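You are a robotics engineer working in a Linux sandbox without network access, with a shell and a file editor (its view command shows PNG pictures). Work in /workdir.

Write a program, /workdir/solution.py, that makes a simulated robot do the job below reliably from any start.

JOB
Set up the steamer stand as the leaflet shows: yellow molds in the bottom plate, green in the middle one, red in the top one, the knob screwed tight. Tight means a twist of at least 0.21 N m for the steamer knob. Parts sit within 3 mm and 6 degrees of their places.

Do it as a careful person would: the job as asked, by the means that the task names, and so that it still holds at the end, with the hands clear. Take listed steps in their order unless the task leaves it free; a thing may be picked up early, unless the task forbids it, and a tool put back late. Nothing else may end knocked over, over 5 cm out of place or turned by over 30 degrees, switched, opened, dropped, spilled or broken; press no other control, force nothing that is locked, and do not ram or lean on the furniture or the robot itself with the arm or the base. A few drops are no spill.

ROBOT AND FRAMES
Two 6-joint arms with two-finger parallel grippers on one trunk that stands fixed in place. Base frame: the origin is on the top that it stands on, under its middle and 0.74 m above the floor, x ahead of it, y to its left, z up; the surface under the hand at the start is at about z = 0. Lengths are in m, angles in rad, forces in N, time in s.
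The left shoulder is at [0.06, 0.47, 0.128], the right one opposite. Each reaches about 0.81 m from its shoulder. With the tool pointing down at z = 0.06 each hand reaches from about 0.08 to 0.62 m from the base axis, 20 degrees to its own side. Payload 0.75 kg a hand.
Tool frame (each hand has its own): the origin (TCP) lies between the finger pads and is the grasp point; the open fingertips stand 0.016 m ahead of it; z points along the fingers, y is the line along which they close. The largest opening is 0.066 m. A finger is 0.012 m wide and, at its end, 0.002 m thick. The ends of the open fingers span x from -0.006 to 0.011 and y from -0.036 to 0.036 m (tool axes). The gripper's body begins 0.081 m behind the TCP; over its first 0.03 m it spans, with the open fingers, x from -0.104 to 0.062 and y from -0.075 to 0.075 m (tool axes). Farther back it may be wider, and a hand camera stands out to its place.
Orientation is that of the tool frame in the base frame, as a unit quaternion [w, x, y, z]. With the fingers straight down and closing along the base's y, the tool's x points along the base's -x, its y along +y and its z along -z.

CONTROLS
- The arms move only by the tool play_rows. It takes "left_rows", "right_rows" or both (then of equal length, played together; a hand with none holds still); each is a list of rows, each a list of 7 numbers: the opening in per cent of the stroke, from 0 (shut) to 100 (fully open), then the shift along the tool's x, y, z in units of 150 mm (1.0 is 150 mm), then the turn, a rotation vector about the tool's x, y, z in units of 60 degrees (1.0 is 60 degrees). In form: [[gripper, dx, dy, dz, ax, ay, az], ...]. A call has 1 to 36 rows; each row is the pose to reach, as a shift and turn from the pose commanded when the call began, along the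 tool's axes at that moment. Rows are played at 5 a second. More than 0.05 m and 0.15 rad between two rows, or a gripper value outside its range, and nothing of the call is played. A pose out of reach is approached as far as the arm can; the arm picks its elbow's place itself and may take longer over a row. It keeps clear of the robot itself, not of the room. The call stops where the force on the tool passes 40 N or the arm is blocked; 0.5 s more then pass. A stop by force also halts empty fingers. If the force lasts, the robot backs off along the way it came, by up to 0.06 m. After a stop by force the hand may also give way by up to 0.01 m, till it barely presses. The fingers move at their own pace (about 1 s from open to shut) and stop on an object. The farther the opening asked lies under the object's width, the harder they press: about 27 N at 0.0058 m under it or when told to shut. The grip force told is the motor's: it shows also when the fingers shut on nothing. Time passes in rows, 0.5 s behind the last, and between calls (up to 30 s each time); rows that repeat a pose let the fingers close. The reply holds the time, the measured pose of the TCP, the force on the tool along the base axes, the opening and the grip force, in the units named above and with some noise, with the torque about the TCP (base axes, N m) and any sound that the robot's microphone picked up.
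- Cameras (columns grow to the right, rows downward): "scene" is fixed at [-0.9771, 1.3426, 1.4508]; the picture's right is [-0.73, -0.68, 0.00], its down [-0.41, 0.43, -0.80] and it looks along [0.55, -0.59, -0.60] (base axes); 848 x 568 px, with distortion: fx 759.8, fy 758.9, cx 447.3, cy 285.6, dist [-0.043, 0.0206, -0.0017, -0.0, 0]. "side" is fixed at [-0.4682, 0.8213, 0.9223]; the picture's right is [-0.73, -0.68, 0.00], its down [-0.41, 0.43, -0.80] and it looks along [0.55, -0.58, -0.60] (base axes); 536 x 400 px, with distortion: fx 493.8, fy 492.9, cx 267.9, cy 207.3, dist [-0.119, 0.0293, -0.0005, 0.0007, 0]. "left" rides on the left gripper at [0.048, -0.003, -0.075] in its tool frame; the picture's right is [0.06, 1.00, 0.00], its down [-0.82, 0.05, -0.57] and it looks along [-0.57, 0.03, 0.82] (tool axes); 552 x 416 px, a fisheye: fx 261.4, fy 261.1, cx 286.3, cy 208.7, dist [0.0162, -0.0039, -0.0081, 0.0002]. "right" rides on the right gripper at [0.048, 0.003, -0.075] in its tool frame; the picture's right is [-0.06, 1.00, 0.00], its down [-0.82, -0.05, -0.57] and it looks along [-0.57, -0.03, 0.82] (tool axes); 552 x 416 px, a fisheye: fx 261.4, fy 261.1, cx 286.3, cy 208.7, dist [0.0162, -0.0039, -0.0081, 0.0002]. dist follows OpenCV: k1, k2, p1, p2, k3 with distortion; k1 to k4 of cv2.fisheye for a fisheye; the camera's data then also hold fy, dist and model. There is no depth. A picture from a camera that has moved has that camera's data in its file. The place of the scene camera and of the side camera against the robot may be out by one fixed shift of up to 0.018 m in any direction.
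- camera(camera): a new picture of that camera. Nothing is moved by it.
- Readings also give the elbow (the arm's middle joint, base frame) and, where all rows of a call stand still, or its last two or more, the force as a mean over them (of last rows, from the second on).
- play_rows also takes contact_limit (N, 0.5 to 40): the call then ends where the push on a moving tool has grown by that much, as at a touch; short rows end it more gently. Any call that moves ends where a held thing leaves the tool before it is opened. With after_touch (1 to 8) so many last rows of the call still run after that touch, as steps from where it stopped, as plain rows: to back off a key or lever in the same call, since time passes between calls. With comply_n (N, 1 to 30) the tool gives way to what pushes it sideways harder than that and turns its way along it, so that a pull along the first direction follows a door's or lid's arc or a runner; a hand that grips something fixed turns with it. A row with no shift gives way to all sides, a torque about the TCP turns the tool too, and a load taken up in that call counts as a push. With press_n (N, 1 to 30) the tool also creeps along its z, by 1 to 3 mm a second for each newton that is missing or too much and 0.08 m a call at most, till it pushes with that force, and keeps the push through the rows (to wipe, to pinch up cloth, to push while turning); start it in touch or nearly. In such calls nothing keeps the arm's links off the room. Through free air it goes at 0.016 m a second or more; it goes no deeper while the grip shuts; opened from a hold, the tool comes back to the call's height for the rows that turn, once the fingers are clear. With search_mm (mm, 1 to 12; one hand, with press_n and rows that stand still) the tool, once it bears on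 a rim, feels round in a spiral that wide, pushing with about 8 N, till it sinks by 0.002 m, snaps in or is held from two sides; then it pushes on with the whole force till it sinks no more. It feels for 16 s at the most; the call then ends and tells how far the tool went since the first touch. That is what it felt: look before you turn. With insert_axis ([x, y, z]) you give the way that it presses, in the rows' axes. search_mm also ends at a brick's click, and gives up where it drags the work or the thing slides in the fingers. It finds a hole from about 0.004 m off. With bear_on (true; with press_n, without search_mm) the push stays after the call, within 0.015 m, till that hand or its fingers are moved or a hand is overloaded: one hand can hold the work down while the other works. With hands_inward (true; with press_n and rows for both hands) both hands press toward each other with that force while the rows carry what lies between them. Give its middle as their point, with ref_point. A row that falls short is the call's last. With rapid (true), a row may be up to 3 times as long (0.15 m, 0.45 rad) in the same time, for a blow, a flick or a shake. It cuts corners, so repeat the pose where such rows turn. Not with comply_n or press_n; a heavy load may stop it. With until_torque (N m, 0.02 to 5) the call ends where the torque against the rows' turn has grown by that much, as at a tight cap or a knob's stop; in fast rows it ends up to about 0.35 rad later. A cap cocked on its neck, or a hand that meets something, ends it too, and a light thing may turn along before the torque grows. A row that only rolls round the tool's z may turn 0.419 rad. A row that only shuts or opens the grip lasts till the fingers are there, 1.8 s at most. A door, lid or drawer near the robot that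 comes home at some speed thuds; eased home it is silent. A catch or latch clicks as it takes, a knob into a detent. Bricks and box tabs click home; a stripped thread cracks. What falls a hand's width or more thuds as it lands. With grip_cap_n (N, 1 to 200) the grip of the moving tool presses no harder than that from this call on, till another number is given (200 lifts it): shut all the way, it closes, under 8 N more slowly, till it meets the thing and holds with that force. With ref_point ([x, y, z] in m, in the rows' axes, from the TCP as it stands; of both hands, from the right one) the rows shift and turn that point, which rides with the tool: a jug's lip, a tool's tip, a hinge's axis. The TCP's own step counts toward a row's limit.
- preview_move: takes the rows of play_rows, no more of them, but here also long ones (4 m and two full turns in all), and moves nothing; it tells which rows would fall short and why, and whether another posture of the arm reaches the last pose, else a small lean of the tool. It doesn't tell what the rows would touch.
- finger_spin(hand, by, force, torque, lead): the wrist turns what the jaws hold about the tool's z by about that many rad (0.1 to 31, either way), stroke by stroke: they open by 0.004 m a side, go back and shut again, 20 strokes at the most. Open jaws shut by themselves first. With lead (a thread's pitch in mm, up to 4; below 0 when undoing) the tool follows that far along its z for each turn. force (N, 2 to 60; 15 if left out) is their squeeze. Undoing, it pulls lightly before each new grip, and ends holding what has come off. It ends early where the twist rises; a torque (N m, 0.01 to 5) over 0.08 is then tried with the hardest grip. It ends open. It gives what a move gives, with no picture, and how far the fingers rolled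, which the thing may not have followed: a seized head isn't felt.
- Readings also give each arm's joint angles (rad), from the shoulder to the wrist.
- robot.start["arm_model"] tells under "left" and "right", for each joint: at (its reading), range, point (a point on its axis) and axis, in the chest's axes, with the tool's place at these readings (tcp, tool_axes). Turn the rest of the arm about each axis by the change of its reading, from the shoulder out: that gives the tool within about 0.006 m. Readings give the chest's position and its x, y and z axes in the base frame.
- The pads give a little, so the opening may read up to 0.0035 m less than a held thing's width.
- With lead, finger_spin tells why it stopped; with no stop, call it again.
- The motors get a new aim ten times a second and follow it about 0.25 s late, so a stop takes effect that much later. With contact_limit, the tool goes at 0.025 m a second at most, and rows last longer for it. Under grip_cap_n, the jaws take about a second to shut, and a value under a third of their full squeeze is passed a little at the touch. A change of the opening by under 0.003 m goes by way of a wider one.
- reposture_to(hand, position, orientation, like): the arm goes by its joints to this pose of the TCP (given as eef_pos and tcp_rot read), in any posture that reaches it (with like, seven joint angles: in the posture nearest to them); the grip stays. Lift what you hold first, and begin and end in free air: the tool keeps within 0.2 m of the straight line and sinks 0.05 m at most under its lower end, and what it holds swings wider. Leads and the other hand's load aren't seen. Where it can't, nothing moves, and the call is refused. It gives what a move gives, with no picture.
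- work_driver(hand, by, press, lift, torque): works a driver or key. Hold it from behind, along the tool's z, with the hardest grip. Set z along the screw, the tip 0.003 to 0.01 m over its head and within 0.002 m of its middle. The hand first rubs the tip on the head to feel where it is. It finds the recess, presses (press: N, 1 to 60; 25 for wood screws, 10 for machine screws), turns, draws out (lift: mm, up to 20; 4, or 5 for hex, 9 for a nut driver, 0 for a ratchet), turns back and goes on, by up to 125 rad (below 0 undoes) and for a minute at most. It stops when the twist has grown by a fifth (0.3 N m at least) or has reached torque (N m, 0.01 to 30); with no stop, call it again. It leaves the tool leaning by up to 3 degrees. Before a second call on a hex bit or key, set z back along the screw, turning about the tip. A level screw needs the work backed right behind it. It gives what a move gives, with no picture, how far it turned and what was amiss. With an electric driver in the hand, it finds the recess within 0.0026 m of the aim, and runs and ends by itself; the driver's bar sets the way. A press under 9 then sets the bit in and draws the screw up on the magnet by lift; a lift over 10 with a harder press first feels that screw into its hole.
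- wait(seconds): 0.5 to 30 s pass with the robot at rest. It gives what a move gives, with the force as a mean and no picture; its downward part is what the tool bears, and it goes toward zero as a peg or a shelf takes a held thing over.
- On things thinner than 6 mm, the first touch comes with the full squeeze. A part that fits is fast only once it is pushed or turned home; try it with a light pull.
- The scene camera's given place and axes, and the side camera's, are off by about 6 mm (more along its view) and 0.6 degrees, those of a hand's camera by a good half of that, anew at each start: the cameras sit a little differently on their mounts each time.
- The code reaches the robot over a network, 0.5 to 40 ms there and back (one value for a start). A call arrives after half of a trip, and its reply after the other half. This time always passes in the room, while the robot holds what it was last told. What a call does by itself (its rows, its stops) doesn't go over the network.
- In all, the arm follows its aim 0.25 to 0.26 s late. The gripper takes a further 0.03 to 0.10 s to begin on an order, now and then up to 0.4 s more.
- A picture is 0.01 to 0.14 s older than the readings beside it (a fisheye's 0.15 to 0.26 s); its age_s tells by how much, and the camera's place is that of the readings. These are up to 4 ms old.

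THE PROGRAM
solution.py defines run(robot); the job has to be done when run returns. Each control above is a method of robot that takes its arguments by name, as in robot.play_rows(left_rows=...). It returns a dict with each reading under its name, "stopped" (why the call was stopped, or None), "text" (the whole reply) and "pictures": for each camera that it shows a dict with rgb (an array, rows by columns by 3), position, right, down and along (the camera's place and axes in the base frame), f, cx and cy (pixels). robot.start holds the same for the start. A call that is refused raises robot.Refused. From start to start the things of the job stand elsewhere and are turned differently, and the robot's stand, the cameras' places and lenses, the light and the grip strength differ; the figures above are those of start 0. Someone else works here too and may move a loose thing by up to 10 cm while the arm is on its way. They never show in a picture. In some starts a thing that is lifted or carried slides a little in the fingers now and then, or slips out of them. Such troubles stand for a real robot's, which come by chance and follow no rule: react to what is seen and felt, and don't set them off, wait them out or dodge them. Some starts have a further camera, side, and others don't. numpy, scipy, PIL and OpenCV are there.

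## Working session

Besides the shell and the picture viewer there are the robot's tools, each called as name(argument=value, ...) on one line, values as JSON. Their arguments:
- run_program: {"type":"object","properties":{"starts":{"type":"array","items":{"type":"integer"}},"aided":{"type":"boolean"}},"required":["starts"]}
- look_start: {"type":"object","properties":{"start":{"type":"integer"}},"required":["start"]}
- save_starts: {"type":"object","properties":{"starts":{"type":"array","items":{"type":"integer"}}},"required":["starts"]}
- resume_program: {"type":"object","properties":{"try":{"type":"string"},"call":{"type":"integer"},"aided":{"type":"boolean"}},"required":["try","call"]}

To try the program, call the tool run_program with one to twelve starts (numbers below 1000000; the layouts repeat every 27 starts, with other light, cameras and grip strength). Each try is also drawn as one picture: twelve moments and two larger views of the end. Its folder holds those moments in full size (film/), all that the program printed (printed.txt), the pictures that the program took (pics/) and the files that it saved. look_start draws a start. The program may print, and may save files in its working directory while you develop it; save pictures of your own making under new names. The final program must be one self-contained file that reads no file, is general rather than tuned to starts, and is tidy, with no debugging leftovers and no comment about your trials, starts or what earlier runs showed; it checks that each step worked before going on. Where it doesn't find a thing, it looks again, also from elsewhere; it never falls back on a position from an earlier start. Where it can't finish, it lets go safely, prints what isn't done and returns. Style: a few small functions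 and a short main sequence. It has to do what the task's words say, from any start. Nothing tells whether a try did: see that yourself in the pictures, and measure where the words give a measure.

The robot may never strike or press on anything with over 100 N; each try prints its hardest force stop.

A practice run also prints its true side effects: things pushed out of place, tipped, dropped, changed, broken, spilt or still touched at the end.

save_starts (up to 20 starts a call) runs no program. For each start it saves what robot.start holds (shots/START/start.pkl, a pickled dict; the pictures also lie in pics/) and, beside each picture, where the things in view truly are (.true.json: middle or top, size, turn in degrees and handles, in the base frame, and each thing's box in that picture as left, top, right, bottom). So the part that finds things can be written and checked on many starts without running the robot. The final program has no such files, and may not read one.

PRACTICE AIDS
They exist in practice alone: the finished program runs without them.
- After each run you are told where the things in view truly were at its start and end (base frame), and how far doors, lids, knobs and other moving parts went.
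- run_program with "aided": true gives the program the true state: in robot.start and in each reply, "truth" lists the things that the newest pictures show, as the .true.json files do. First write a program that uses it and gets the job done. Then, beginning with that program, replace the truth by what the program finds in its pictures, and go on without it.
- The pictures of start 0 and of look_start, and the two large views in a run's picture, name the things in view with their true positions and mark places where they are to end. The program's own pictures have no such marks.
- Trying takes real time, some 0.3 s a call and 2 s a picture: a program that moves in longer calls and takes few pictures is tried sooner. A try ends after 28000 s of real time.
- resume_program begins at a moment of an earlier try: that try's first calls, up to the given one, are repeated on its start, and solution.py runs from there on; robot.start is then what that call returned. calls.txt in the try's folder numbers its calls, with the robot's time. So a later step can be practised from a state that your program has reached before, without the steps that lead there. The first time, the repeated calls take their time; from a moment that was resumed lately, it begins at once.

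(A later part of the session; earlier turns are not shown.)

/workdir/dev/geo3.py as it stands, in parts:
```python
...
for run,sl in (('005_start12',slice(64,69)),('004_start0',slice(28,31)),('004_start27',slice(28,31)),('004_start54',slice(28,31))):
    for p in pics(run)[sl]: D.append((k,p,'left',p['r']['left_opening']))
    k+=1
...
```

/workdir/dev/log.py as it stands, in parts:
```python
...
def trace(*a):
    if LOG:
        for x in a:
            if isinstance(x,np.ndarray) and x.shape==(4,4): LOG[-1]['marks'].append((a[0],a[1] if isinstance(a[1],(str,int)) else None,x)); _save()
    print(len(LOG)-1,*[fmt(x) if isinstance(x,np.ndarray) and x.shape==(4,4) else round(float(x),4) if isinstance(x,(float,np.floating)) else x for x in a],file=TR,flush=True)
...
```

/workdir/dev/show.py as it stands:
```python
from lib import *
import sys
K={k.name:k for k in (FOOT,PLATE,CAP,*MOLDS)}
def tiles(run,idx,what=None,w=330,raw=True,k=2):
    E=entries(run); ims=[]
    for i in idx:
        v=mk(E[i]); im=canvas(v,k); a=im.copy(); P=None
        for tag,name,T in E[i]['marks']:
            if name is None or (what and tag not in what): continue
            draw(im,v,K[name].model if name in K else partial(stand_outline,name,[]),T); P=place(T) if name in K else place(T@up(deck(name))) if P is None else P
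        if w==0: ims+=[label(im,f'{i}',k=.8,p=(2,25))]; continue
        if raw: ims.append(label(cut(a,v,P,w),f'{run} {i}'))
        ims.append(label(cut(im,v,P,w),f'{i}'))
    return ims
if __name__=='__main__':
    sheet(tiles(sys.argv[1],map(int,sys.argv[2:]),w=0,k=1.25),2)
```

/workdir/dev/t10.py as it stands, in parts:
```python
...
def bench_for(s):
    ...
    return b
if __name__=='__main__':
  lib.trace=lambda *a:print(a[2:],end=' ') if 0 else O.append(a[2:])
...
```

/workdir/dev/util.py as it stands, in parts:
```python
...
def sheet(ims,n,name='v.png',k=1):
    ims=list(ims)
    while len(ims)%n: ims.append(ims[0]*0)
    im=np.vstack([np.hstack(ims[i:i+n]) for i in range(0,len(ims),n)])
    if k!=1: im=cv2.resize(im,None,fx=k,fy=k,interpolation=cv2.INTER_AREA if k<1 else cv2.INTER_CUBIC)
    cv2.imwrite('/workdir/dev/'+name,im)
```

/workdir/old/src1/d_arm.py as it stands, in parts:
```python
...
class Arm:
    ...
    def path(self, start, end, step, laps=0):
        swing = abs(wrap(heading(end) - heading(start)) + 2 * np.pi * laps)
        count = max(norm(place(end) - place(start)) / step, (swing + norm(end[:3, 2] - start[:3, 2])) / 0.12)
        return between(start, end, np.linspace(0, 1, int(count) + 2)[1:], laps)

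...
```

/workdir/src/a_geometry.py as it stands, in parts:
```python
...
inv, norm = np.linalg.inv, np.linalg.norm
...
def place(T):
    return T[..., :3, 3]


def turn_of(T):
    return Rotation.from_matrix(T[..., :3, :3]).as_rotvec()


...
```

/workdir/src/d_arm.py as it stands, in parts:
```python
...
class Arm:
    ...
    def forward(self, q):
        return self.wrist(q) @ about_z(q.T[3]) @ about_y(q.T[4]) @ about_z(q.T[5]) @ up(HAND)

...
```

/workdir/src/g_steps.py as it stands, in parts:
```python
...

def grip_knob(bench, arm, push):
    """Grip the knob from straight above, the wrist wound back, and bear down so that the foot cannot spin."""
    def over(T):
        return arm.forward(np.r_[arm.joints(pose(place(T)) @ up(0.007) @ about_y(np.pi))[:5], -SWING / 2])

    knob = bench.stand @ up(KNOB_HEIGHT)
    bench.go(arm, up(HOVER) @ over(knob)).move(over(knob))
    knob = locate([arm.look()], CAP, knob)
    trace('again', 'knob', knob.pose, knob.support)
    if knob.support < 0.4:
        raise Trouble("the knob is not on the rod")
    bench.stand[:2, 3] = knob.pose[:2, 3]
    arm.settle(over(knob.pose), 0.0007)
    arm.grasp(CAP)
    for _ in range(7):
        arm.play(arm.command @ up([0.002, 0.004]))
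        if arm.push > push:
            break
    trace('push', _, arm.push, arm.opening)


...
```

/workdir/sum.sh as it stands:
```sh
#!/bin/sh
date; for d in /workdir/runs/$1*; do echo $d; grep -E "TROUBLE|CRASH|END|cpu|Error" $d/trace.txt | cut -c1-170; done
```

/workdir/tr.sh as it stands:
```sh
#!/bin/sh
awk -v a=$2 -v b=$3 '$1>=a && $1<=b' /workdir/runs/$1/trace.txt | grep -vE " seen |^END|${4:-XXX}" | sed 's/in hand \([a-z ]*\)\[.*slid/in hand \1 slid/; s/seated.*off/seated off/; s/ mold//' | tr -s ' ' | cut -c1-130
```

```bash
cd /workdir && ./sum.sh 018
```

```text
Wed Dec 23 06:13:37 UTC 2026
/workdir/runs/018_start0
86 TROUBLE the stand is not where it was
86 TROUBLE the left arm has no clear way
86 TROUBLE the left arm has no clear way
86 TROUBLE the left arm has no clear way
86 TROUBLE the left arm has no clear way
86 TROUBLE the left arm has no clear way
86 TROUBLE the left arm has no clear way
86 TROUBLE the left arm has no clear way
86 TROUBLE the left arm has no clear way
86 TROUBLE the left arm has no clear way
86 TROUBLE the left arm has no clear way
86 TROUBLE the left arm has no clear way
END  foot r0 z91 t0 y62;
END plate r0 z53 t0 y16; r0 z98 t0 y16; r111 z393 t4 y107;
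END  mold r247 z24 t0; r235 z24 t0; r273 z24 t0; r40 z33 t0; r40 z33 t0; r40 z33 t0; r40 z78 t0; r40 z78 t0; r40 z78 t0;
END  knob r343 z28 t0 y265;
86 cpu 121.7778
/workdir/runs/018_start14
55 TROUBLE the plate does not sit well in the fingers
END  foot r0 z91 t0 y256;
END plate r1 z52 t0 y72; r1 z97 t0 y79; r1 z142 t0 y80;
END  mold r41 z32 t0; r41 z32 t0; r40 z32 t0; r40 z77 t0; r40 z77 t0; r40 z77 t0; r40 z122 t0; r40 z122 t0; r40 z122 t0;
END  knob r0 z182 t0 y296;
137 cpu 206.1013
/workdir/runs/018_start2
25 TROUBLE the plate is no longer there
76 TROUBLE the right arm stopped: stopped in row 6 (right hand): the held thing left the tool; the commanded pose is now the measured one
109 TROUBLE no plate is to be seen
124 TROUBLE no plate is to be seen
139 TROUBLE no plate is to be seen
154 TROUBLE no plate is to be seen
169 TROUBLE no plate is to be seen
184 TROUBLE no plate is to be seen
END  foot r0 z91 t0 y6;
END plate r274 z23 t0 y96; r1 z53 t0 y102; r1 z98 t0 y102;
END  mold r349 z24 t0; r293 z24 t0; r263 z24 t0; r39 z33 t0; r40 z33 t0; r40 z33 t0; r40 z78 t0; r40 z78 t0; r41 z78 t0;
END  knob r428 z28 t0 y273;
184 cpu 304.3218
/workdir/runs/018_start3
34 TROUBLE the right arm has no clear way
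END  foot r0 z91 t0 y298;
END plate r1 z52 t0 y66; r1 z97 t0 y66; r1 z142 t0 y65;
END  mold r39 z32 t0; r38 z32 t0; r42 z33 t0; r41 z77 t0; r39 z77 t0; r39 z77 t0; r38 z122 t0; r41 z122 t0; r39 z122 t0;
END  knob r0 z182 t0 y346;
137 cpu 198.1373
/workdir/runs/018_start31
99 TROUBLE the right hand met something
138 TROUBLE no knob is to be seen
153 TROUBLE no knob is to be seen
168 TROUBLE no knob is to be seen
183 TROUBLE no knob is to be seen
198 TROUBLE no knob is to be seen
213 TROUBLE no knob is to be seen
END  foot r0 z91 t0 y107;
END plate r1 z53 t0 y102; r0 z98 t0 y105; r0 z143 t0 y105;
END  mold r40 z33 t0; r41 z33 t0; r39 z33 t0; r40 z78 t0; r40 z78 t0; r39 z78 t0; r40 z123 t0; r41 z123 t0; r41 z123 t0;
END  knob r423 z28 t0 y262;
213 cpu 432.1253
/workdir/runs/018_start37
91 TROUBLE the stand is not where it was
91 TROUBLE the left arm has no clear way
91 TROUBLE the left arm has no clear way
91 TROUBLE the left arm has no clear way
91 TROUBLE the left arm has no clear way
91 TROUBLE the left arm has no clear way
91 TROUBLE the left arm has no clear way
91 TROUBLE the left arm has no clear way
91 TROUBLE the left arm has no clear way
91 TROUBLE the left arm has no clear way
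91 TROUBLE the left arm has no clear way
91 TROUBLE the left arm has no clear way
END  foot r0 z91 t0 y205;
END plate r0 z53 t0 y97; r0 z98 t0 y99; r16 z389 t18 y97;
END  mold r289 z18 t23; r332 z24 t0; r280 z24 t0; r40 z33 t0; r39 z33 t0; r40 z33 t0; r41 z78 t0; r39 z78 t0; r40 z78 t0;
END  knob r410 z28 t0 y38;
91 cpu 130.0268
/workdir/runs/018_start5
41 TROUBLE the right arm stopped: stopped in row 8 (right hand): the held thing left the tool; the commanded pose is now the measured one
82 TROUBLE the right arm has no clear way
143 TROUBLE the left arm stopped: stopped in row 4 (left hand): the held thing left the tool; the commanded pose is now the measured one
148 TROUBLE the stand is not where it was
153 TROUBLE the stand is not where it was
158 TROUBLE the stand is not where it was
167 TROUBLE the knob does not get tight
END  foot r0 z91 t0 y60;
END plate r1 z52 t0 y108; r1 z97 t0 y109; r0 z142 t0 y109;
END  mold r39 z32 t0; r41 z32 t0; r41 z33 t0; r40 z77 t0; r39 z77 t0; r40 z77 t0; r39 z122 t0; r40 z122 t0; r39 z122 t0;
END  knob r0 z182 t0 y230;
175 cpu 285.0126
/workdir/runs/018_start7
99 TROUBLE the right arm has no clear way
END  foot r0 z91 t0 y104;
END plate r0 z52 t0 y69; r0 z97 t0 y70; r0 z142 t0 y54;
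END  mold r41 z32 t0; r40 z33 t0; r41 z33 t0; r40 z77 t0; r40 z77 t0; r40 z77 t0; r41 z122 t0; r39 z122 t0; r40 z122 t0;
END  knob r0 z182 t0 y331;
145 cpu 194.1885
```

```bash
cd /workdir && for a in "0 76 86" "37 82 91" "3 28 38" "7 88 146"; do set -- $a; echo "== $1"; ./tr.sh 018_start$1 $2 $3 | uniq; done
```

```text
== 0
76 in hand green slid [-0.1 0.7 -0.2] t[ 0.2 -0.1] h-0.0 [0.64, 0.36] 0.0426
77 in hand green slid [-0.1 0.1 0.2] t[-0. -0.1] h-0.0 [0.59, 0.62] 0.0426
77 stand 2 [225.3 70.3 -1. ] t[-0.1 0.1] h-107.0 [2, 1] 0.58
77 down True [-0. -0.1 5.6]
79 seated off [ 1.1 -0.3 1.2] t[0.1 0.1] h107.0 0.8
80 stand 2 [225. 68.3 -2.2] t[-0.2 0.1] h-106.4 [2, 1, 0] 0.55
80 shares [0.93 0.92 1. ]
81 stand 2 [224.9 70.1 -1.8] t[ 0.1 -0.1] h-105.8 [2, 1, 0] 0.52
81 shares [0.96 0.95 1. ]
81 plan plate 1 0.84 0.96
83 again plate [215.3 469.7 12.6] t[ 0.2 -0. ] h-28.9 0.88
84 in hand plate slid [ 1.6 0.6 -1. ] t[-3.5 -1.2] h6.1 [0.18, 0.75] 0.0167
85 in hand plate slid [-1.4 -4. -2. ] t[2.7 8.4] h1.3 [0.17, 0.8] 0.016
86 in hand plate slid [-0. 0.1 -0.1] t[-0.1 -0. ] h-0.0 [0.82, 0.8] 0.016
86 stand 2 [211.7 57.9 -1.8] t[0. 0.] h-105.8 [2, 1, 0] 0.1
86 TROUBLE the stand is not where it was
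86 TROUBLE the left arm has no clear way
86 cpu 121.7778
== 37
82 in hand green slid [-0.5 0.4 0.3] t[-0.1 -0. ] h0.0 [0.76, 0.56] 0.0428
82 stand 2 [272.6 54.7 -2.1] t[0.1 0. ] h-112.9 [2, 1] 0.59
82 down True [-0.5 -0.5 5.4]
84 seated off [ 0.6 -0.1 1.9] t[1.2 0.5] h112.6 0.94
85 stand 2 [274. 54.2 -1.8] t[-0.1 0.1] h-113.5 [2, 1, 0] 0.58
85 shares [1. 1. 1.]
86 stand 2 [274.1 52. -3.3] t[-0. -0.] h-112.5 [2, 1, 0] 0.55
86 shares [0.96 0.92 1. ]
86 plan plate 8 0.27 0.96
88 again plate [219.5 440.9 12.9] t[ 0.6 -0. ] h2.0 0.9
89 in hand plate slid [ 4. 0.3 -0.2] t[-7.1 -0.4] h-4.4 [0.2, 0.78] 0.0165
90 in hand plate slid [4.4 1.8 0.5] t[-9.6 -3.6] h-1.4 [0.12, 0.51] 0.0162
91 in hand plate slid [-1.4 -0.2 -2.6] t[2. 0.1] h-0.9 [0.49, 0.61] 0.0162
91 stand 2 [276.7 50.7 -3.3] t[-0. -0.1] h-112.5 [2, 1, 0] 0.2
91 TROUBLE the stand is not where it was
91 TROUBLE the left arm has no clear way
91 cpu 130.0268
== 3
28 in hand plate slid [ 0.3 -0.1 0.1] t[ 0. -0.1] h0.1 [0.78, 0.77] 0.0172
29 in hand plate slid [ 0. 0. -0.] t[-0. 0.] h0.1 [0.78, 0.78] 0.0172
29 stand 0 [233. 34.4 -1.6] t[-0. 0.] h-108.9 [] 0.65
29 peck [0 0 0] True [ 0.1 0.4 -10.9] [0.5, 0.1, 1.1]
29 down True [ 0.6 0.2 -0.5] [-1.2, -0.6, 4.6]
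30 stand 1 [233.7 34.7 -2. ] t[-0.1 -0.1] h-108.9 [] 0.66
31 stand 1 [233.7 32.3 -3.6] t[-0.1 0.1] h-111.0 [] 0.65
31 shares [0. 0. 0.]
31 plan yellow 1 0.9 0.86
33 again yellow [ 251. -160.2 22.5] t[-1.9 2.7] h-0.1 0.52
34 in hand yellow slid [ 5.2 1. -5.5] t[ 8. -3.1] h-0.4 [0.49, 0.59] 0.0429
34 TROUBLE the right arm has no clear way
== 7
88 stand 2 [234.4 34.7 2.2] t[ 0.2 -0. ] h-107.9 [2, 1, 0] 0.53
88 shares [0.87 0.76 0.9 ]
89 stand 2 [233. 36.6 -2.4] t[ 0.1 -0.1] h-108.1 [2, 1, 0] 0.51
89 shares [0.61 1. 1. ]
89 plan plate 2 0.9 0.98
91 again plate [277.4 344. 12.6] t[0.1 0.4] h-60.0 0.96
92 in hand plate slid [-1. 0.3 -0.3] t[ 0.1 -0. ] h-0.1 [0.91, 0.9] 0.0169
93 in hand plate slid [-0.1 0.3 0.1] t[ 0.1 -0.1] h-0.1 [0.79, 0.8] 0.0169
94 in hand plate slid [-0.1 0.1 0. ] t[-0. -0.] h0.0 [0.8, 0.79] 0.0169
94 stand 2 [233.3 31.8 -2.4] t[ 0.1 -0.2] h-108.1 [2, 1, 0] 0.33
94 peck [0 0 0] True [ 1.1 -0.1 -8.5] [1.6, 0.5, 2.4]
94 down True [1. 0.1 2.2] [-0.3, 2.7, 4.3]
95 stand 3 [232.7 34.4 -0.6] t[ 0.1 -0.2] h-123.9 [] 0.65
96 stand 3 [234.5 35.5 -0.4] t[-0. 0.1] h-124.2 [] 0.64
96 shares [0. 0. 0.]
96 plan red 1 0.91 0.83
98 again red [ 339.1 -276.7 25.3] t[-0.4 3.1] h-0.1 0.46
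99 in hand red slid [ 2.1 -0.9 -1.7] t[ 0.6 -2.4] h-0.0 [0.38, 0.66] 0.041
99 TROUBLE the right arm has no clear way
104 stand 3 [234.7 34.1 -0.3] t[-0. 0.1] h-124.3 [] 0.63
104 shares [0. 0. 0.]
104 plan red 1 0.87 0.84
106 again red [ 339.4 -277.4 26.2] t[ 0.1 -0.1] h-0.0 0.44
107 in hand red slid [ 4.3 -0.6 -2.5] t[0. 0.] h0.0 [0.67, 0.67] 0.0408
108 in hand red slid [ 0.7 -0. -0.3] t[ 0.1 -0.1] h-0.0 [0.6, 0.5] 0.0408
108 stand 3 [233. 33.4 -1.3] t[ 0.2 -0. ] h-124.6 [] 0.66
108 down True [-0.1 -0. 2.2]
110 seated off [1. 2.7 1.3] t[0.1 0. ] h-115.4 0.55
110 plan red 0 0.91 0.94
112 again red [ 271.1 -344.1 25.2] t[-0. -1.1] h0.3 0.63
113 in hand red slid [-1.3 1.5 -1.4] t[0.1 0. ] h0.0 [0.6, 0.65] 0.0409
114 in hand red slid [-0.1 0.3 -0.3] t[ 0. -0.] h0.0 [0.55, 0.54] 0.0409
114 stand 3 [233.7 35.6 0.2] t[ 0. -0.] h-122.9 [2] 0.77
114 down True [-0.5 -0.5 5.6]
116 seated off [ 0.2 -1.6 -0.1] t[-0.1 -0. ] h2.9 0.63
119 plan red 0 0.92 0.98
121 again red [ 408.5 -209.6 25.5] t[ 1.2 -1. ] h0.3 0.54
121 plan red 0 0.92 0.98
123 again red [ 408.2 -208.9 25.2] t[ 1.6 -0.8] h0.6 0.53
124 in hand red slid [ 3.7 -1.2 -2.8] t[-2. 1.2] h0.0 [0.44, 0.57] 0.0425
125 in hand red slid [-0.5 0.5 0.5] t[ 0.2 -0.1] h-0.0 [0.65, 0.58] 0.0425
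125 stand 3 [232.7 36.1 -0. ] t[ 0.2 -0. ] h-123.2 [2, 1] 0.62
125 down True [1. 0.5 3.9]
127 seated off [1.3 0.9 1.1] t[-0. -0.2] h123.2 0.61
128 stand 3 [233.9 33.7 -0.8] t[-0. 0.1] h-123.9 [2, 1, 0] 0.47
128 shares [0.88 0.7 0.88]
129 stand 3 [234.9 33.2 -1. ] t[-0. 0.1] h-123.9 [2, 1, 0] 0.48
129 on rod knob [240.2 29.3 194.3] t[5.1 1. ] h10.7 0.1176
129 plan knob 0 0.92 0.99
131 again knob [ 339.1 -414.6 39.9] t[-1.1 1.2] h-22.0 0.83
132 in hand knob slid [ 1. -1.9 -2.4] t[ 0.5 -1.5] h-1.2 [0.67, 0.76] 0.0311
133 in hand knob slid [ 0. -0.1 -0. ] t[0. 0.] h0.0 [0.6, 0.64] 0.0312
134 in hand knob slid [0. 0.1 0. ] t[-0. -0.] h-0.0 [0.69, 0.74] 0.0312
134 stand 3 [234. 35.5 -1. ] t[-0.1 -0.1] h-123.9 [2, 1, 0] 0.41
134 peck [0 0 0] False [ 0.2 0. -1.1] [2.5, 5.9, 5.6]
135 in hand knob slid [ 0. -0. 0.] t[0. 0.] h0.0 [0.64, 0.62] 0.0312
136 in hand knob slid [-0. 0.1 0. ] t[-0. -0.] h-0.0 [0.62, 0.66] 0.0312
136 stand 3 [234.2 35.2 -1. ] t[-0.1 -0.1] h-123.9 [2, 1, 0] 0.41
136 peck [0 0 0] False [ 0.4 0.8 -1.4] [1.4, 1.8, 7.5]
136 peck [0.0018 0. 0. ] False [ 0.7 1.8 -0.9] [1.7, 3.4, 6.8]
136 peck [0.0009 0.0016 0. ] True [ 0.1 -0.6 -7.7] [1.8, 2.2, 8.6]
137 stand 3 [232.5 35.8 -3.1] t[ 0.1 -0. ] h-123.5 [2, 1, 0] 0.47
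138 again knob [233.4 33.4 200.2] t[1.4 4.9] h10.5 0.7051
138 push 1 9.7 0.0314
138 swing None 0.12 1.9
139 again knob [234.3 32.5 198.9] t[2.2 4.3] h6.0 0.8077
139 push 2 10.0 0.031
139 swing None 0.11 1.2
140 again knob [238.3 30.3 197.4] t[2. 2.8] h-1.5 0.7703
140 push 0 9.4 0.0314
140 swing None 0.09 2.9
141 again knob [238.2 30.4 196.5] t[1.4 2.7] h-7.0 0.7821
141 push 1 9.2 0.0311
141 swing None 0.09 5.0
142 again knob [239.8 28.9 195.2] t[1.5 1.6] h-14.0 0.825
142 push 0 10.0 0.0313
142 swing None 0.09 0.5
143 again knob [242.4 26.3 193.9] t[0.6 0.6] h-19.0 0.8649
143 push 2 9.4 0.0311
143 swing None 0.07 0.1
144 again knob [244.2 22.7 193.2] t[-0.2 -0. ] h-26.6 0.8889
144 push 1 12.0 0.0313
144 swing stopped in row 27 (left hand): the torque grew by the amount asked; the commanded pose is now the measured one -0.28 0.0
145 again knob [241. 20.7 191.9] t[-0. 0.1] h8.4 0.7917
145 push 6 20.1 0.0311
145 torques 0.0533 [0. 0. 0.19 0.19 0.28 0.28 0.3 0.4 0.38] 15.9
145 cpu 194.1885
```

```bash
cd /workdir/dev && cat > /tmp/s.py <<'EOF'
import sys; sys.path.insert(0,'/workdir/dev')
from show import *
sheet(tiles('018_start37',[90,91],w=0,k=1.25)+tiles('018_start2',[110,111],w=0,k=1.25)+tiles('018_start31',[141,142],w=0,k=1.25),2)
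EOF
python3 /tmp/s.py
```

```text
(no output)
```

View /workdir/dev/v.png

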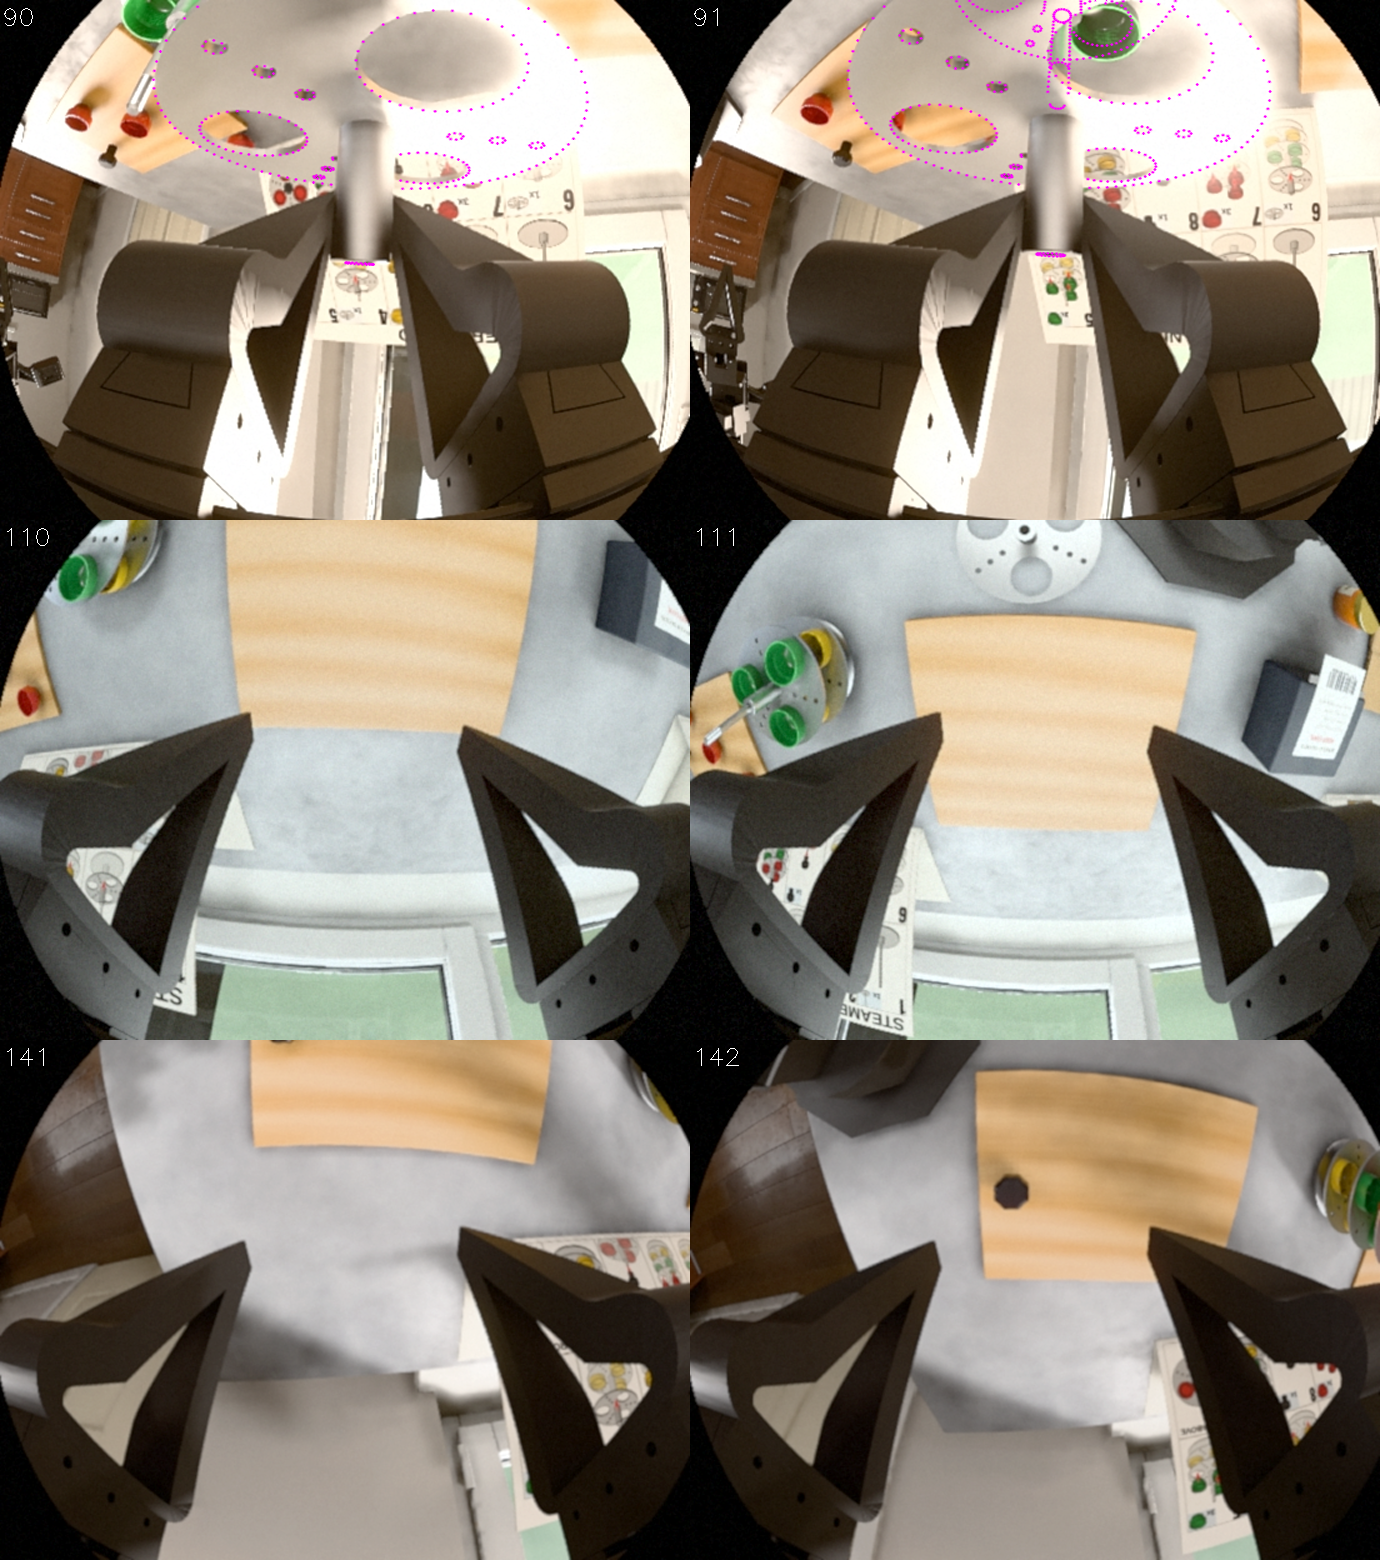

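```bash
cd /workdir && grep -H "in hand plate" runs/01[458]*/trace.txt | python3 -c "
import sys,re
import numpy as np
for l in sys.stdin:
    m=re.search(r'slid \[(.*?)\] t\[(.*?)\]\w* h(\S+)',l); t=np.array(m[2].split(),float)
    if np.hypot(*t)>2.5 or abs(float(m[3]))>2.5: print(' '.join(l.replace('/trace.txt','').replace('in hand plate','').split())[5:])
"; ./tr.sh 018_start14 50 66;  ./tr.sh 018_start5 38 47; ./tr.sh 018_start5 139 176 | grep -v again; cd dev;  cat > /tmp/s.py <<'EOF'
import sys; sys.path.insert(0,'/workdir/dev')
from show import *
sheet(tiles('018_start0',[82,84],w=0,k=1.25)+tiles('018_start14',[55],w=0,k=1.25)+tiles('018_start5',[148],w=0,k=1.25),2)
EOF
python3 /tmp/s.py
```

```text
014_start0:25 [202.8 260. 32.2] t[-0.7 -0. ] h-66.0 slid [ 0.2 0.9 -0.8] t[-0.1 -0.5] h-5.4 [0.42, 0.9] 0.0163
014_start0:28 [269.1 73.6 199.8] t[ 3.3 -4.2] h13.3 slid [-0.7 2.1 0.3] t[ 1.6 -4.4] h-2.0 [0.28, 0.79] 0.016
014_start3:67 [400.9 324.2 28.4] t[0.1 0.6] h5.4 slid [ 0.1 -1. -0.2] t[-0.2 0.3] h4.0 [0.44, 0.9] 0.0161
014_start31:29 [199.3 -4.1 199.1] t[-0. 0.8] h1.0 slid [-0.1 -0.5 -1.8] t[0. 1.3] h-4.3 [0.31, 0.75] 0.017
014_start37:66 [484.7 395.2 10. ] t[ 0. -0.4] h-15.9 slid [ 2.3 0.5 -18.3] t[-0.7 0.2] h-7.9 [0.06, 0.89] 0.0162
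015_start0:24 [201.9 257.1 32. ] t[-0.1 0.4] h-54.2 slid [ 0.3 -0.5 -1.1] t[-0.6 -0.6] h5.9 [0.37, 0.92] 0.0163
015_start14:24 [157.9 286. 33.8] t[-3.2 -0.2] h39.4 slid [ 1.1 -0.7 -0.9] t[-2.2 0.8] h-5.2 [0.25, 0.94] 0.0162
015_start9:58 [409. 329.8 31.9] t[-0.3 -0. ] h8.3 slid [ 0.8 0.1 -0.8] t[-0.6 0.2] h4.7 [0.39, 0.81] 0.0162
018_start0:24 [203.4 260.5 42.1] t[-0.1 -0.2] h-65.9 slid [-0.2 -0.1 -1. ] t[-0.2 -0. ] h-5.4 [0.42, 0.86] 0.0163
018_start0:51 [399.8 348.5 40.2] t[-0.3 0.3] h2.8 slid [ 1. 0.2 -1. ] t[-0.7 0.3] h4.9 [0.38, 0.77] 0.0163
018_start0:84 [215.8 472. 38.6] t[-3.6 -0.1] h-23.6 slid [ 1.6 0.6 -1. ] t[-3.5 -1.2] h6.1 [0.18, 0.75] 0.0167
018_start0:85 [135.1 29.1 202.6] t[0.9 7.8] h15.8 slid [-1.4 -4. -2. ] t[2.7 8.4] h1.3 [0.17, 0.8] 0.016
018_start14:55 [347.7 359.3 36.7] t[ 7.6 12.2] h0.3 slid [-8.3 -8.4 -9.9] t[ 8.2 11.2] h-0.7 [0.05, 0.1] 0.0
018_start14:92 [223.8 449.4 43. ] t[-5.3 -2.1] h-63.8 slid [-1.2 3.9 0.2] t[-1.2 -4.1] h-5.4 [0.15, 0.57] 0.0166
018_start14:93 [299.1 104. 192.6] t[2.7 1. ] h11.9 slid [-1.1 -0.4 -0.3] t[2.7 1. ] h-1.6 [0.3, 0.74] 0.0161
018_start2:33 [401.2 320.6 39.1] t[-0.4 1.2] h5.7 slid [-0.1 -1.2 -0.4] t[-0.4 0.5] h4.1 [0.41, 0.92] 0.016
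018_start3:62 [398.6 327.5 38.3] t[0.4 0.3] h5.0 slid [-0.5 -0.6 0.7] t[-0.4 0.4] h4.3 [0.43, 0.91] 0.0161
018_start3:63 [325.4 71.5 189.8] t[-1.4 2.4] h-105.1 slid [ 1.7 1.7 -8.5] t[-2.4 -2.6] h3.0 [0.26, 0.76] 0.0161
018_start3:94 [304.7 103.2 197.8] t[ 0.5 -0. ] h9.5 slid [-0. 0.1 0. ] t[-0.2 0.4] h-2.6 [0.62, 0.81] 0.0163
018_start31:60 [350.8 318.7 39.9] t[-0.2 0.6] h4.5 slid [ 1.3 0.1 -0.8] t[-0.8 -0.2] h4.6 [0.33, 0.63] 0.0161
018_start37:89 [223.4 440. 41.5] t[-6.6 -0.4] h-2.4 slid [ 4. 0.3 -0.2] t[-7.1 -0.4] h-4.4 [0.2, 0.78] 0.0165
018_start37:90 [324.3 139.1 196.8] t[ 9.2 -5.7] h126.4 slid [4.4 1.8 0.5] t[-9.6 -3.6] h-1.4 [0.12, 0.51] 0.0162
018_start7:59 [404.1 268.8 39.5] t[0.7 0.2] h5.7 slid [-0.6 -0.4 -0.8] t[0.1 0.1] h5.2 [0.33, 0.78] 0.0161
50 seated off [ 0.7 -0.3 -0. ] t[0.5 0. ] h114.7 0.74
51 stand 1 [235.5 28.4 -0.7] t[0.1 0.1] h-114.1 [2, 1, 0] 0.59
51 shares [0.89 0.8 0.88]
52 stand 1 [235.8 30.7 -1.8] t[-0.2 -0.1] h-114.1 [2, 1, 0] 0.58
52 shares [0.68 0.92 0.92]
52 plan plate 0 0.91 0.99
54 again plate [353.9 370.8 14.3] t[-0.2 0.3] h0.9 0.97
55 in hand plate slid [-8.3 -8.4 -9.9] t[ 8.2 11.2] h-0.7 [0.05, 0.1] 0.0
55 TROUBLE the plate does not sit well in the fingers
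60 stand 1 [236.1 30.3 -1.8] t[-0.1 -0.1] h-113.9 [2, 1, 0] 0.65
60 shares [0.61 0.92 0.88]
60 plan plate 0 0.91 0.99
62 again plate [356.6 367.2 14.4] t[-0.4 0.3] h14.0 0.9
63 in hand plate slid [-0.7 0. -0.7] t[-0.2 0.1] h-0.3 [0.94, 0.94] 0.0166
64 in hand plate slid [-0.2 -0.1 0. ] t[0.1 0.1] h0.1 [0.74, 0.76] 0.0166
65 in hand plate slid [-0. -0. -0.] t[ 0. -0.] h0.1 [0.79, 0.78] 0.0166
65 stand 1 [235.5 28.1 -1.8] t[ 0.1 -0.1] h-113.9 [2, 1, 0] 0.46
65 peck [0 0 0] True [ 0.2 0.2 -9. ] [0.5, 0.1, 1.7]
65 down True [0.6 1.1 0.6] [1.0, 1.0, 2.4]
66 stand 2 [235.3 29.8 -0.8] t[ 0.2 -0.1] h-108.9 [] 0.72
38 seated off [-0.1 0.4 0.8] t[0.2 0.1] h-127.3 0.65
38 plan yellow 1 0.9 0.89
40 again yellow [ 316.9 -230.7 23.8] t[0.1 0.5] h0.6 0.66
41 in hand yellow slid [ 0.7 -0.8 -1. ] t[ 0.1 -0.1] h-0.0 [0.75, 0.76] 0.0411
41 TROUBLE the right arm stopped: stopped in row 8 (right hand): the held thing left the tool; the commanded pose is now the measu
46 stand 1 [274.1 51.8 -0.7] t[ 0.3 -0. ] h-112.9 [2] 0.7
46 shares [0. 0. 0.94]
46 plan yellow 1 0.86 0.9
139 push 2 11.0 0.0316
139 swing None 0.13 1.2
140 push 0 10.4 0.0313
140 swing None 0.11 1.7
141 push 2 9.4 0.0316
141 swing None 0.15 3.1
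142 push 3 11.8 0.0313
142 swing stopped in row 28 (left hand): the torque grew by the amount asked; the commanded pose is now the measured one -0.33 3.3
143 push 6 19.2 0.0316
143 TROUBLE the left arm stopped: stopped in row 4 (left hand): the held thing left the tool; the commanded pose is now the measur
148 stand 3 [299. 42.3 -2.2] t[ 0.1 -0. ] h-141.8 [2, 1, 0] 0.32
148 TROUBLE the stand is not where it was
153 stand 3 [299.2 43.2 -2.3] t[ 0.1 -0. ] h-141.9 [2, 1, 0] 0.31
153 TROUBLE the stand is not where it was
158 stand 3 [299.7 43. -3. ] t[0.1 0. ] h-141.9 [2, 1, 0] 0.31
158 TROUBLE the stand is not where it was
163 stand 3 [300.8 44.5 -5. ] t[0.1 0. ] h-142.2 [2, 1, 0] 0.36
163 on rod knob [299.6 44.9 189.5] t[-0.3 -0.5] h-6.9 0.7701
164 stand 3 [300.5 42.8 -0.6] t[-0. 0.1] h-141.5 [2, 1, 0] 0.46
165 push 1 9.7 0.0316
165 swing None 0.39 2.9
166 push 2 9.4 0.0313
166 swing stopped in row 4 (left hand): the torque grew by the amount asked; the commanded pose is now the measured one -0.44 5.4
167 push 6 17.6 0.0313
167 torques 0.0867 [0. 0. 0.16 0.18 0.25 0.32 0.31 0.31 0.23 0.24 0.17 0.27 0.29 0.22 0.4 0.3 0.12 0.13 0.1 0.24 0.26 0.17 0.15 0.
167 TROUBLE the knob does not get tight
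172 stand 3 [301.9 44.1 -1.6] t[0. 0.1] h-94.0 [2, 1, 0] 0.4
172 on rod knob [303.1 45.3 190.1] t[ 0.1 -0.7] h31.7 0.7701
173 stand 3 [302.4 43.4 -1.1] t[ 0. -0.] h-95.2 [2, 1, 0] 0.42
174 push 3 12.3 0.0316
174 swing stopped in row 4 (left hand): the torque grew by the amount asked; the commanded pose is now the measured one -0.31 -1.0
175 push 6 17.9 0.0313
175 torques 0.0867 [0. 0. 0.37 0.34 0.3 ] 17.3
175 cpu 285.0126
```

View /workdir/dev/v.png

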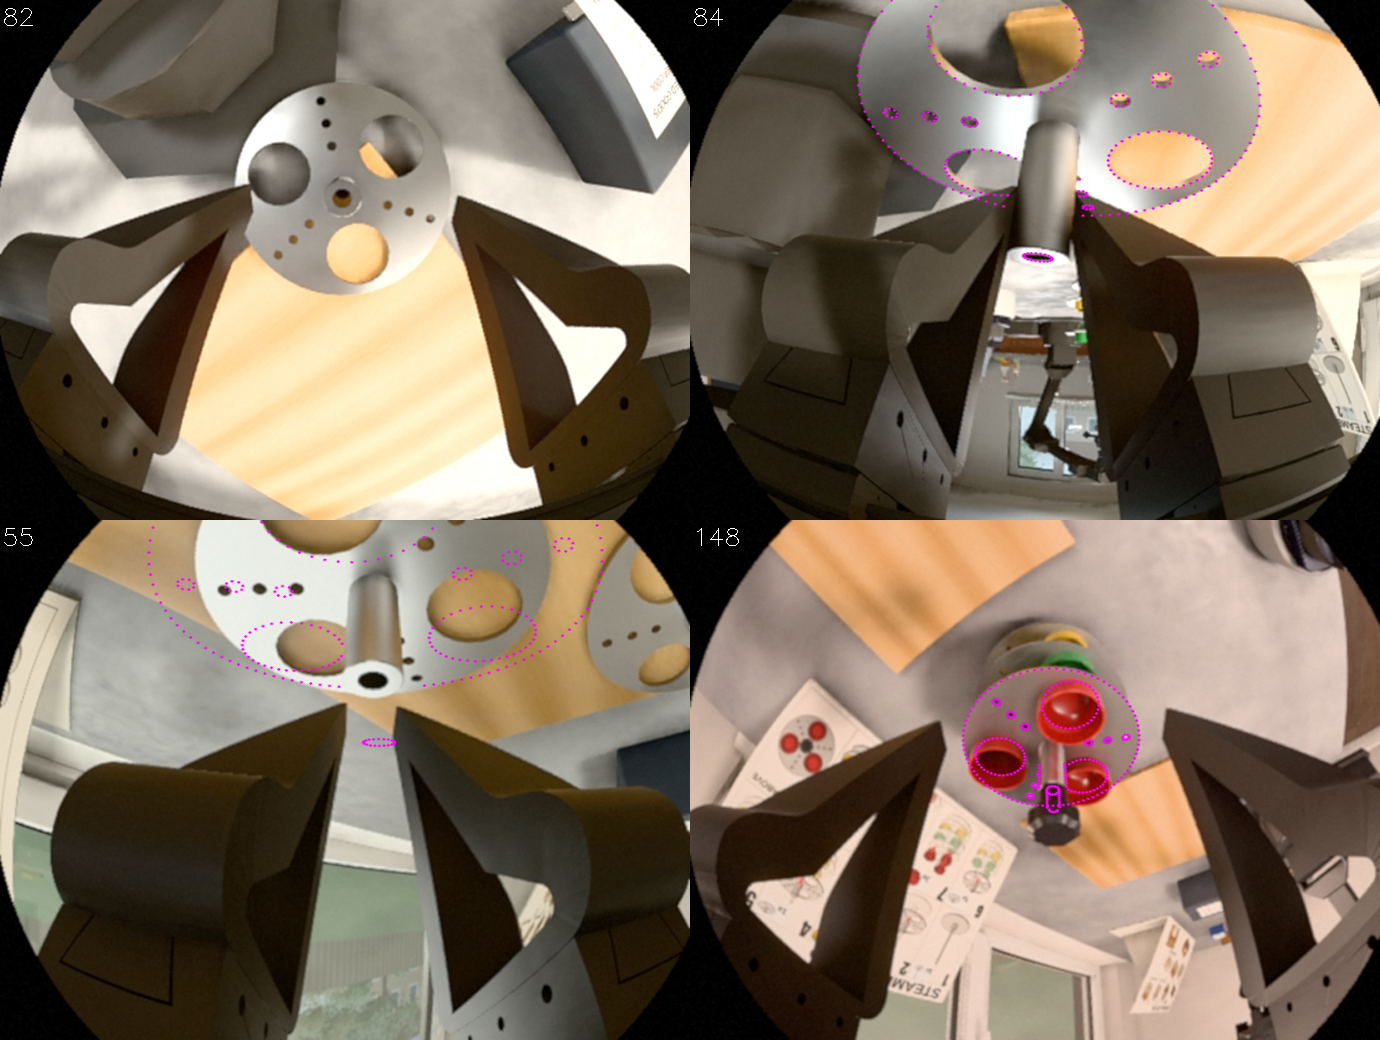

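```bash
cd /workdir/dev && cat > t16.py <<'EOF'
from t10 import *
b=bench_for(9)
def jac(a,q):
    T=a.forward(q+1e-5*np.eye(6)); T0=a.forward(q); return np.c_[place(T)-place(T0),turn_of(T@inv(T0))].T/1e-5
if __name__=='__main__':
  for s in (3,5,7,14):
    P=pickle.load(open(f'../runs/018_start{s}/plays.pkl','rb')); a=b.left
    D=[];Tq=[]
    for p in P:
        if p['tag'][0] in('grip_knob','twist'):
            w=np.r_[p['reply']['left_force'],p['reply']['left_moment']]; Tq.append(jac(a,p['q']).T@w); D.append(p['q']-p['c'][-1])
    D=np.array(D);Tq=np.array(Tq)
    print(s,len(D),[(round(np.polyfit(D[:,i],Tq[:,i],1)[0]),round(np.polyfit(D[:,i],Tq[:,i],1)[1],2),round(np.corrcoef(D[:,i],Tq[:,i])[0,1],2)) for i in range(6)].__repr__().replace('np.float64',''))
    if s==5:
        for p in [p for p in P if p['tag'][0]=='twist'][3:56:2]: print(p['reply']['t'],p['reply']['left_eef_pos'],p['reply']['left_force'],p['reply']['left_moment'],p['reply']['left_opening'],p['reply']['left_grip_force'],((p['q']-p['c'][-1])*1000).round())
  for s in (0,37,14,3):
    P=pickle.load(open(f'../runs/018_start{s}/plays.pkl','rb'))
    print(s,[(p['view'],p['load'][0],round(np.degrees(np.arccos((g:=b.left.forward(p['c'])[:,2,:3])@g[0]-1e-9).max()))) for p in P if p['load'] and p['tag'][1]=='travel'])
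EOF
python3 t16.py; grep -n "reposture" ../runs/018_start5/calls.txt
```

```text
3 27 [(124, (0.11), (0.66)), (193, (-5.46), (0.76)), (207, (-2.4), (0.81)), (26, (-0.05), (0.37)), (10, (-0.21), (0.08)), (22, (0.01), (0.94))]
5 119 [(75, (-0.05), (0.88)), (168, (-5.01), (0.83)), (149, (-2.79), (0.71)), (47, (-0.11), (0.78)), (6, (-0.25), (0.04)), (19, (0.01), (0.92))]
1296.9 [0.2971, 0.0431, 0.2369] [-3.9, 7.4, -3.2] [-0.13, -0.02, 0.06] 0.0432 0.0 [ 0. 11. 13.  3.  1. -8.]
1328.5 [0.295, 0.0399, 0.202] [-2.5, 4.6, 14.9] [0.19, 0.09, 0.22] 0.0316 22.2 [  2. -11. -16.  -7.  13.  -8.]
1331.2 [0.2946, 0.0385, 0.2011] [-0.6, -2.4, 17.4] [0.14, 0.33, 0.27] 0.0309 21.7 [ -0. -10. -15.  -6.   7. -12.]
1333.9 [0.2943, 0.0376, 0.2009] [-1.2, -1.8, 15.7] [0.12, 0.22, 0.35] 0.0309 21.8 [ -1. -11. -12.  -7.   1. -15.]
1336.6 [0.2935, 0.0371, 0.2008] [-0.4, -2.4, 15.3] [0.12, 0.16, 0.39] 0.0309 22.1 [ -2. -14.  -6.  -9.  -6. -15.]
1339.4 [0.2928, 0.0365, 0.2001] [0.9, -4.4, 16.7] [0.19, 0.12, 0.42] 0.0306 21.3 [ -4. -12.  -8.  -8.  -5. -23.]
1342.1 [0.2917, 0.0361, 0.2002] [-1.2, 0.1, 13.2] [-0.01, 0.19, 0.32] 0.0299 21.2 [ -5. -12.  -7. -11.  -5. -18.]
1344.8 [0.2901, 0.0352, 0.2] [-1.7, -2.6, 12.9] [0.12, 0.18, 0.26] 0.0289 21.6 [ -9. -12.  -7. -11.  -5. -14.]
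1347.4 [0.2889, 0.0345, 0.1999] [-4.6, 1.6, 11.8] [-0.04, -0.02, 0.37] 0.0282 22.1 [-12.  -9. -12. -12.   0. -17.]
1350.1 [0.2869, 0.034, 0.1998] [-3.0, 0.3, 11.7] [0.1, 0.07, 0.17] 0.0269 21.9 [-16.  -8. -14. -11.   5. -14.]
1352.8 [0.2853, 0.0338, 0.1997] [-4.3, 0.6, 14.6] [0.15, 0.03, 0.22] 0.0252 21.7 [-18.  -8. -12. -15.   6. -12.]
1355.5 [0.2813, 0.0329, 0.1978] [-3.4, -2.9, 15.4] [0.22, 0.05, 0.14] 0.0201 22.2 [-24. -12.  -0. -18.  -1.  -9.]
1358.2 [0.2801, 0.0334, 0.1978] [-7.4, 5.6, 11.9] [0.02, -0.04, 0.2] 0.0184 22.6 [-27. -13.   2. -17.   2.  -9.]
1360.9 [0.2827, 0.0361, 0.1975] [-5.0, 1.0, 14.8] [0.21, -0.11, 0.23] 0.0177 22.2 [-22. -13.   3.  -9.   7. -11.]
1557.5 [0.2982, 0.0417, 0.2412] [0.8, -1.5, 2.0] [0.02, 0.05, 0.07] 0.0432 0.0 [ 1. 12.  2.  0.  3. -9.]
1560.2 [0.2982, 0.0417, 0.2409] [-1.9, 3.7, -0.8] [-0.06, -0.04, 0.08] 0.0432 0.0 [ 1. 11.  5. -1.  0. -5.]
1582.2 [0.2978, 0.0412, 0.199] [-1.6, 0.9, 17.2] [0.19, 0.11, 0.25] 0.0313 22.0 [  2. -15. -12.  -3.   9. -16.]
1584.9 [0.2977, 0.0406, 0.198] [0.1, 0.1, 15.3] [0.05, 0.11, 0.34] 0.0313 21.9 [  1. -14.  -9.  -2.   4. -17.]
1587.6 [0.2975, 0.0401, 0.1972] [0.7, -1.0, 16.5] [0.22, 0.15, 0.4] 0.0309 22.0 [  1. -12. -11.  -5.   4. -15.]
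1590.3 [0.2971, 0.0393, 0.1965] [-2.0, 2.4, 11.7] [-0.06, 0.07, 0.32] 0.0313 21.5 [ -1. -10. -12.  -3.   4. -17.]
1593.0 [0.2962, 0.038, 0.1966] [0.8, -4.4, 16.3] [0.12, 0.09, 0.26] 0.0309 22.4 [ -3.  -7. -16.  -6.   5. -15.]
1595.6 [0.2953, 0.0371, 0.1964] [-2.4, 1.4, 11.9] [-0.05, -0.01, 0.38] 0.0306 22.0 [ -4. -11.  -9.  -7.  -5. -18.]
1598.3 [0.2941, 0.0371, 0.1964] [-2.4, -0.5, 11.7] [-0.02, 0.02, 0.49] 0.0303 22.0 [ -6. -10. -10.  -9.  -1. -24.]
1601.0 [0.293, 0.0365, 0.1961] [0.9, -4.6, 17.1] [0.27, 0.09, 0.21] 0.0292 21.8 [ -7.  -9. -12. -12.   2. -13.]
1603.7 [0.2911, 0.0358, 0.196] [-1.7, -1.6, 14.1] [0.16, 0.05, 0.19] 0.0282 21.4 [-11. -10.  -9. -13.  -0. -14.]
1606.4 [0.2896, 0.0355, 0.1958] [-4.3, 1.4, 11.7] [0.01, 0.04, 0.35] 0.0275 22.1 [-14. -11.  -7. -12.   0. -20.]
1609.1 [0.2877, 0.0354, 0.1958] [-3.4, -2.2, 16.0] [0.23, 0.04, 0.24] 0.0258 21.6 [-16. -13.  -4. -16.   1. -12.]
7 32 [(36, (0.2), (0.35)), (164, (-5.13), (0.86)), (168, (-2.74), (0.76)), (39, (-0.11), (0.5)), (-76, (0.43), (-0.61)), (19, (-0.02), (0.89))]
14 36 [(50, (-0.03), (0.45)), (148, (-5.18), (0.85)), (185, (-2.32), (0.82)), (55, (-0.06), (0.53)), (-37, (0.1), (-0.34)), (17, (-0.03), (0.92))]
0 []
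37 []
14 []
3 []
3:3 3.7 s reposture_to
6:6 7.3 s reposture_to
164:164 327.6 s reposture_to
632:632 1291.6 s reposture_to
684:684 1366.8 s reposture_to
764:764 1556.2 s reposture_to
847:847 1690.3 s reposture_to
```

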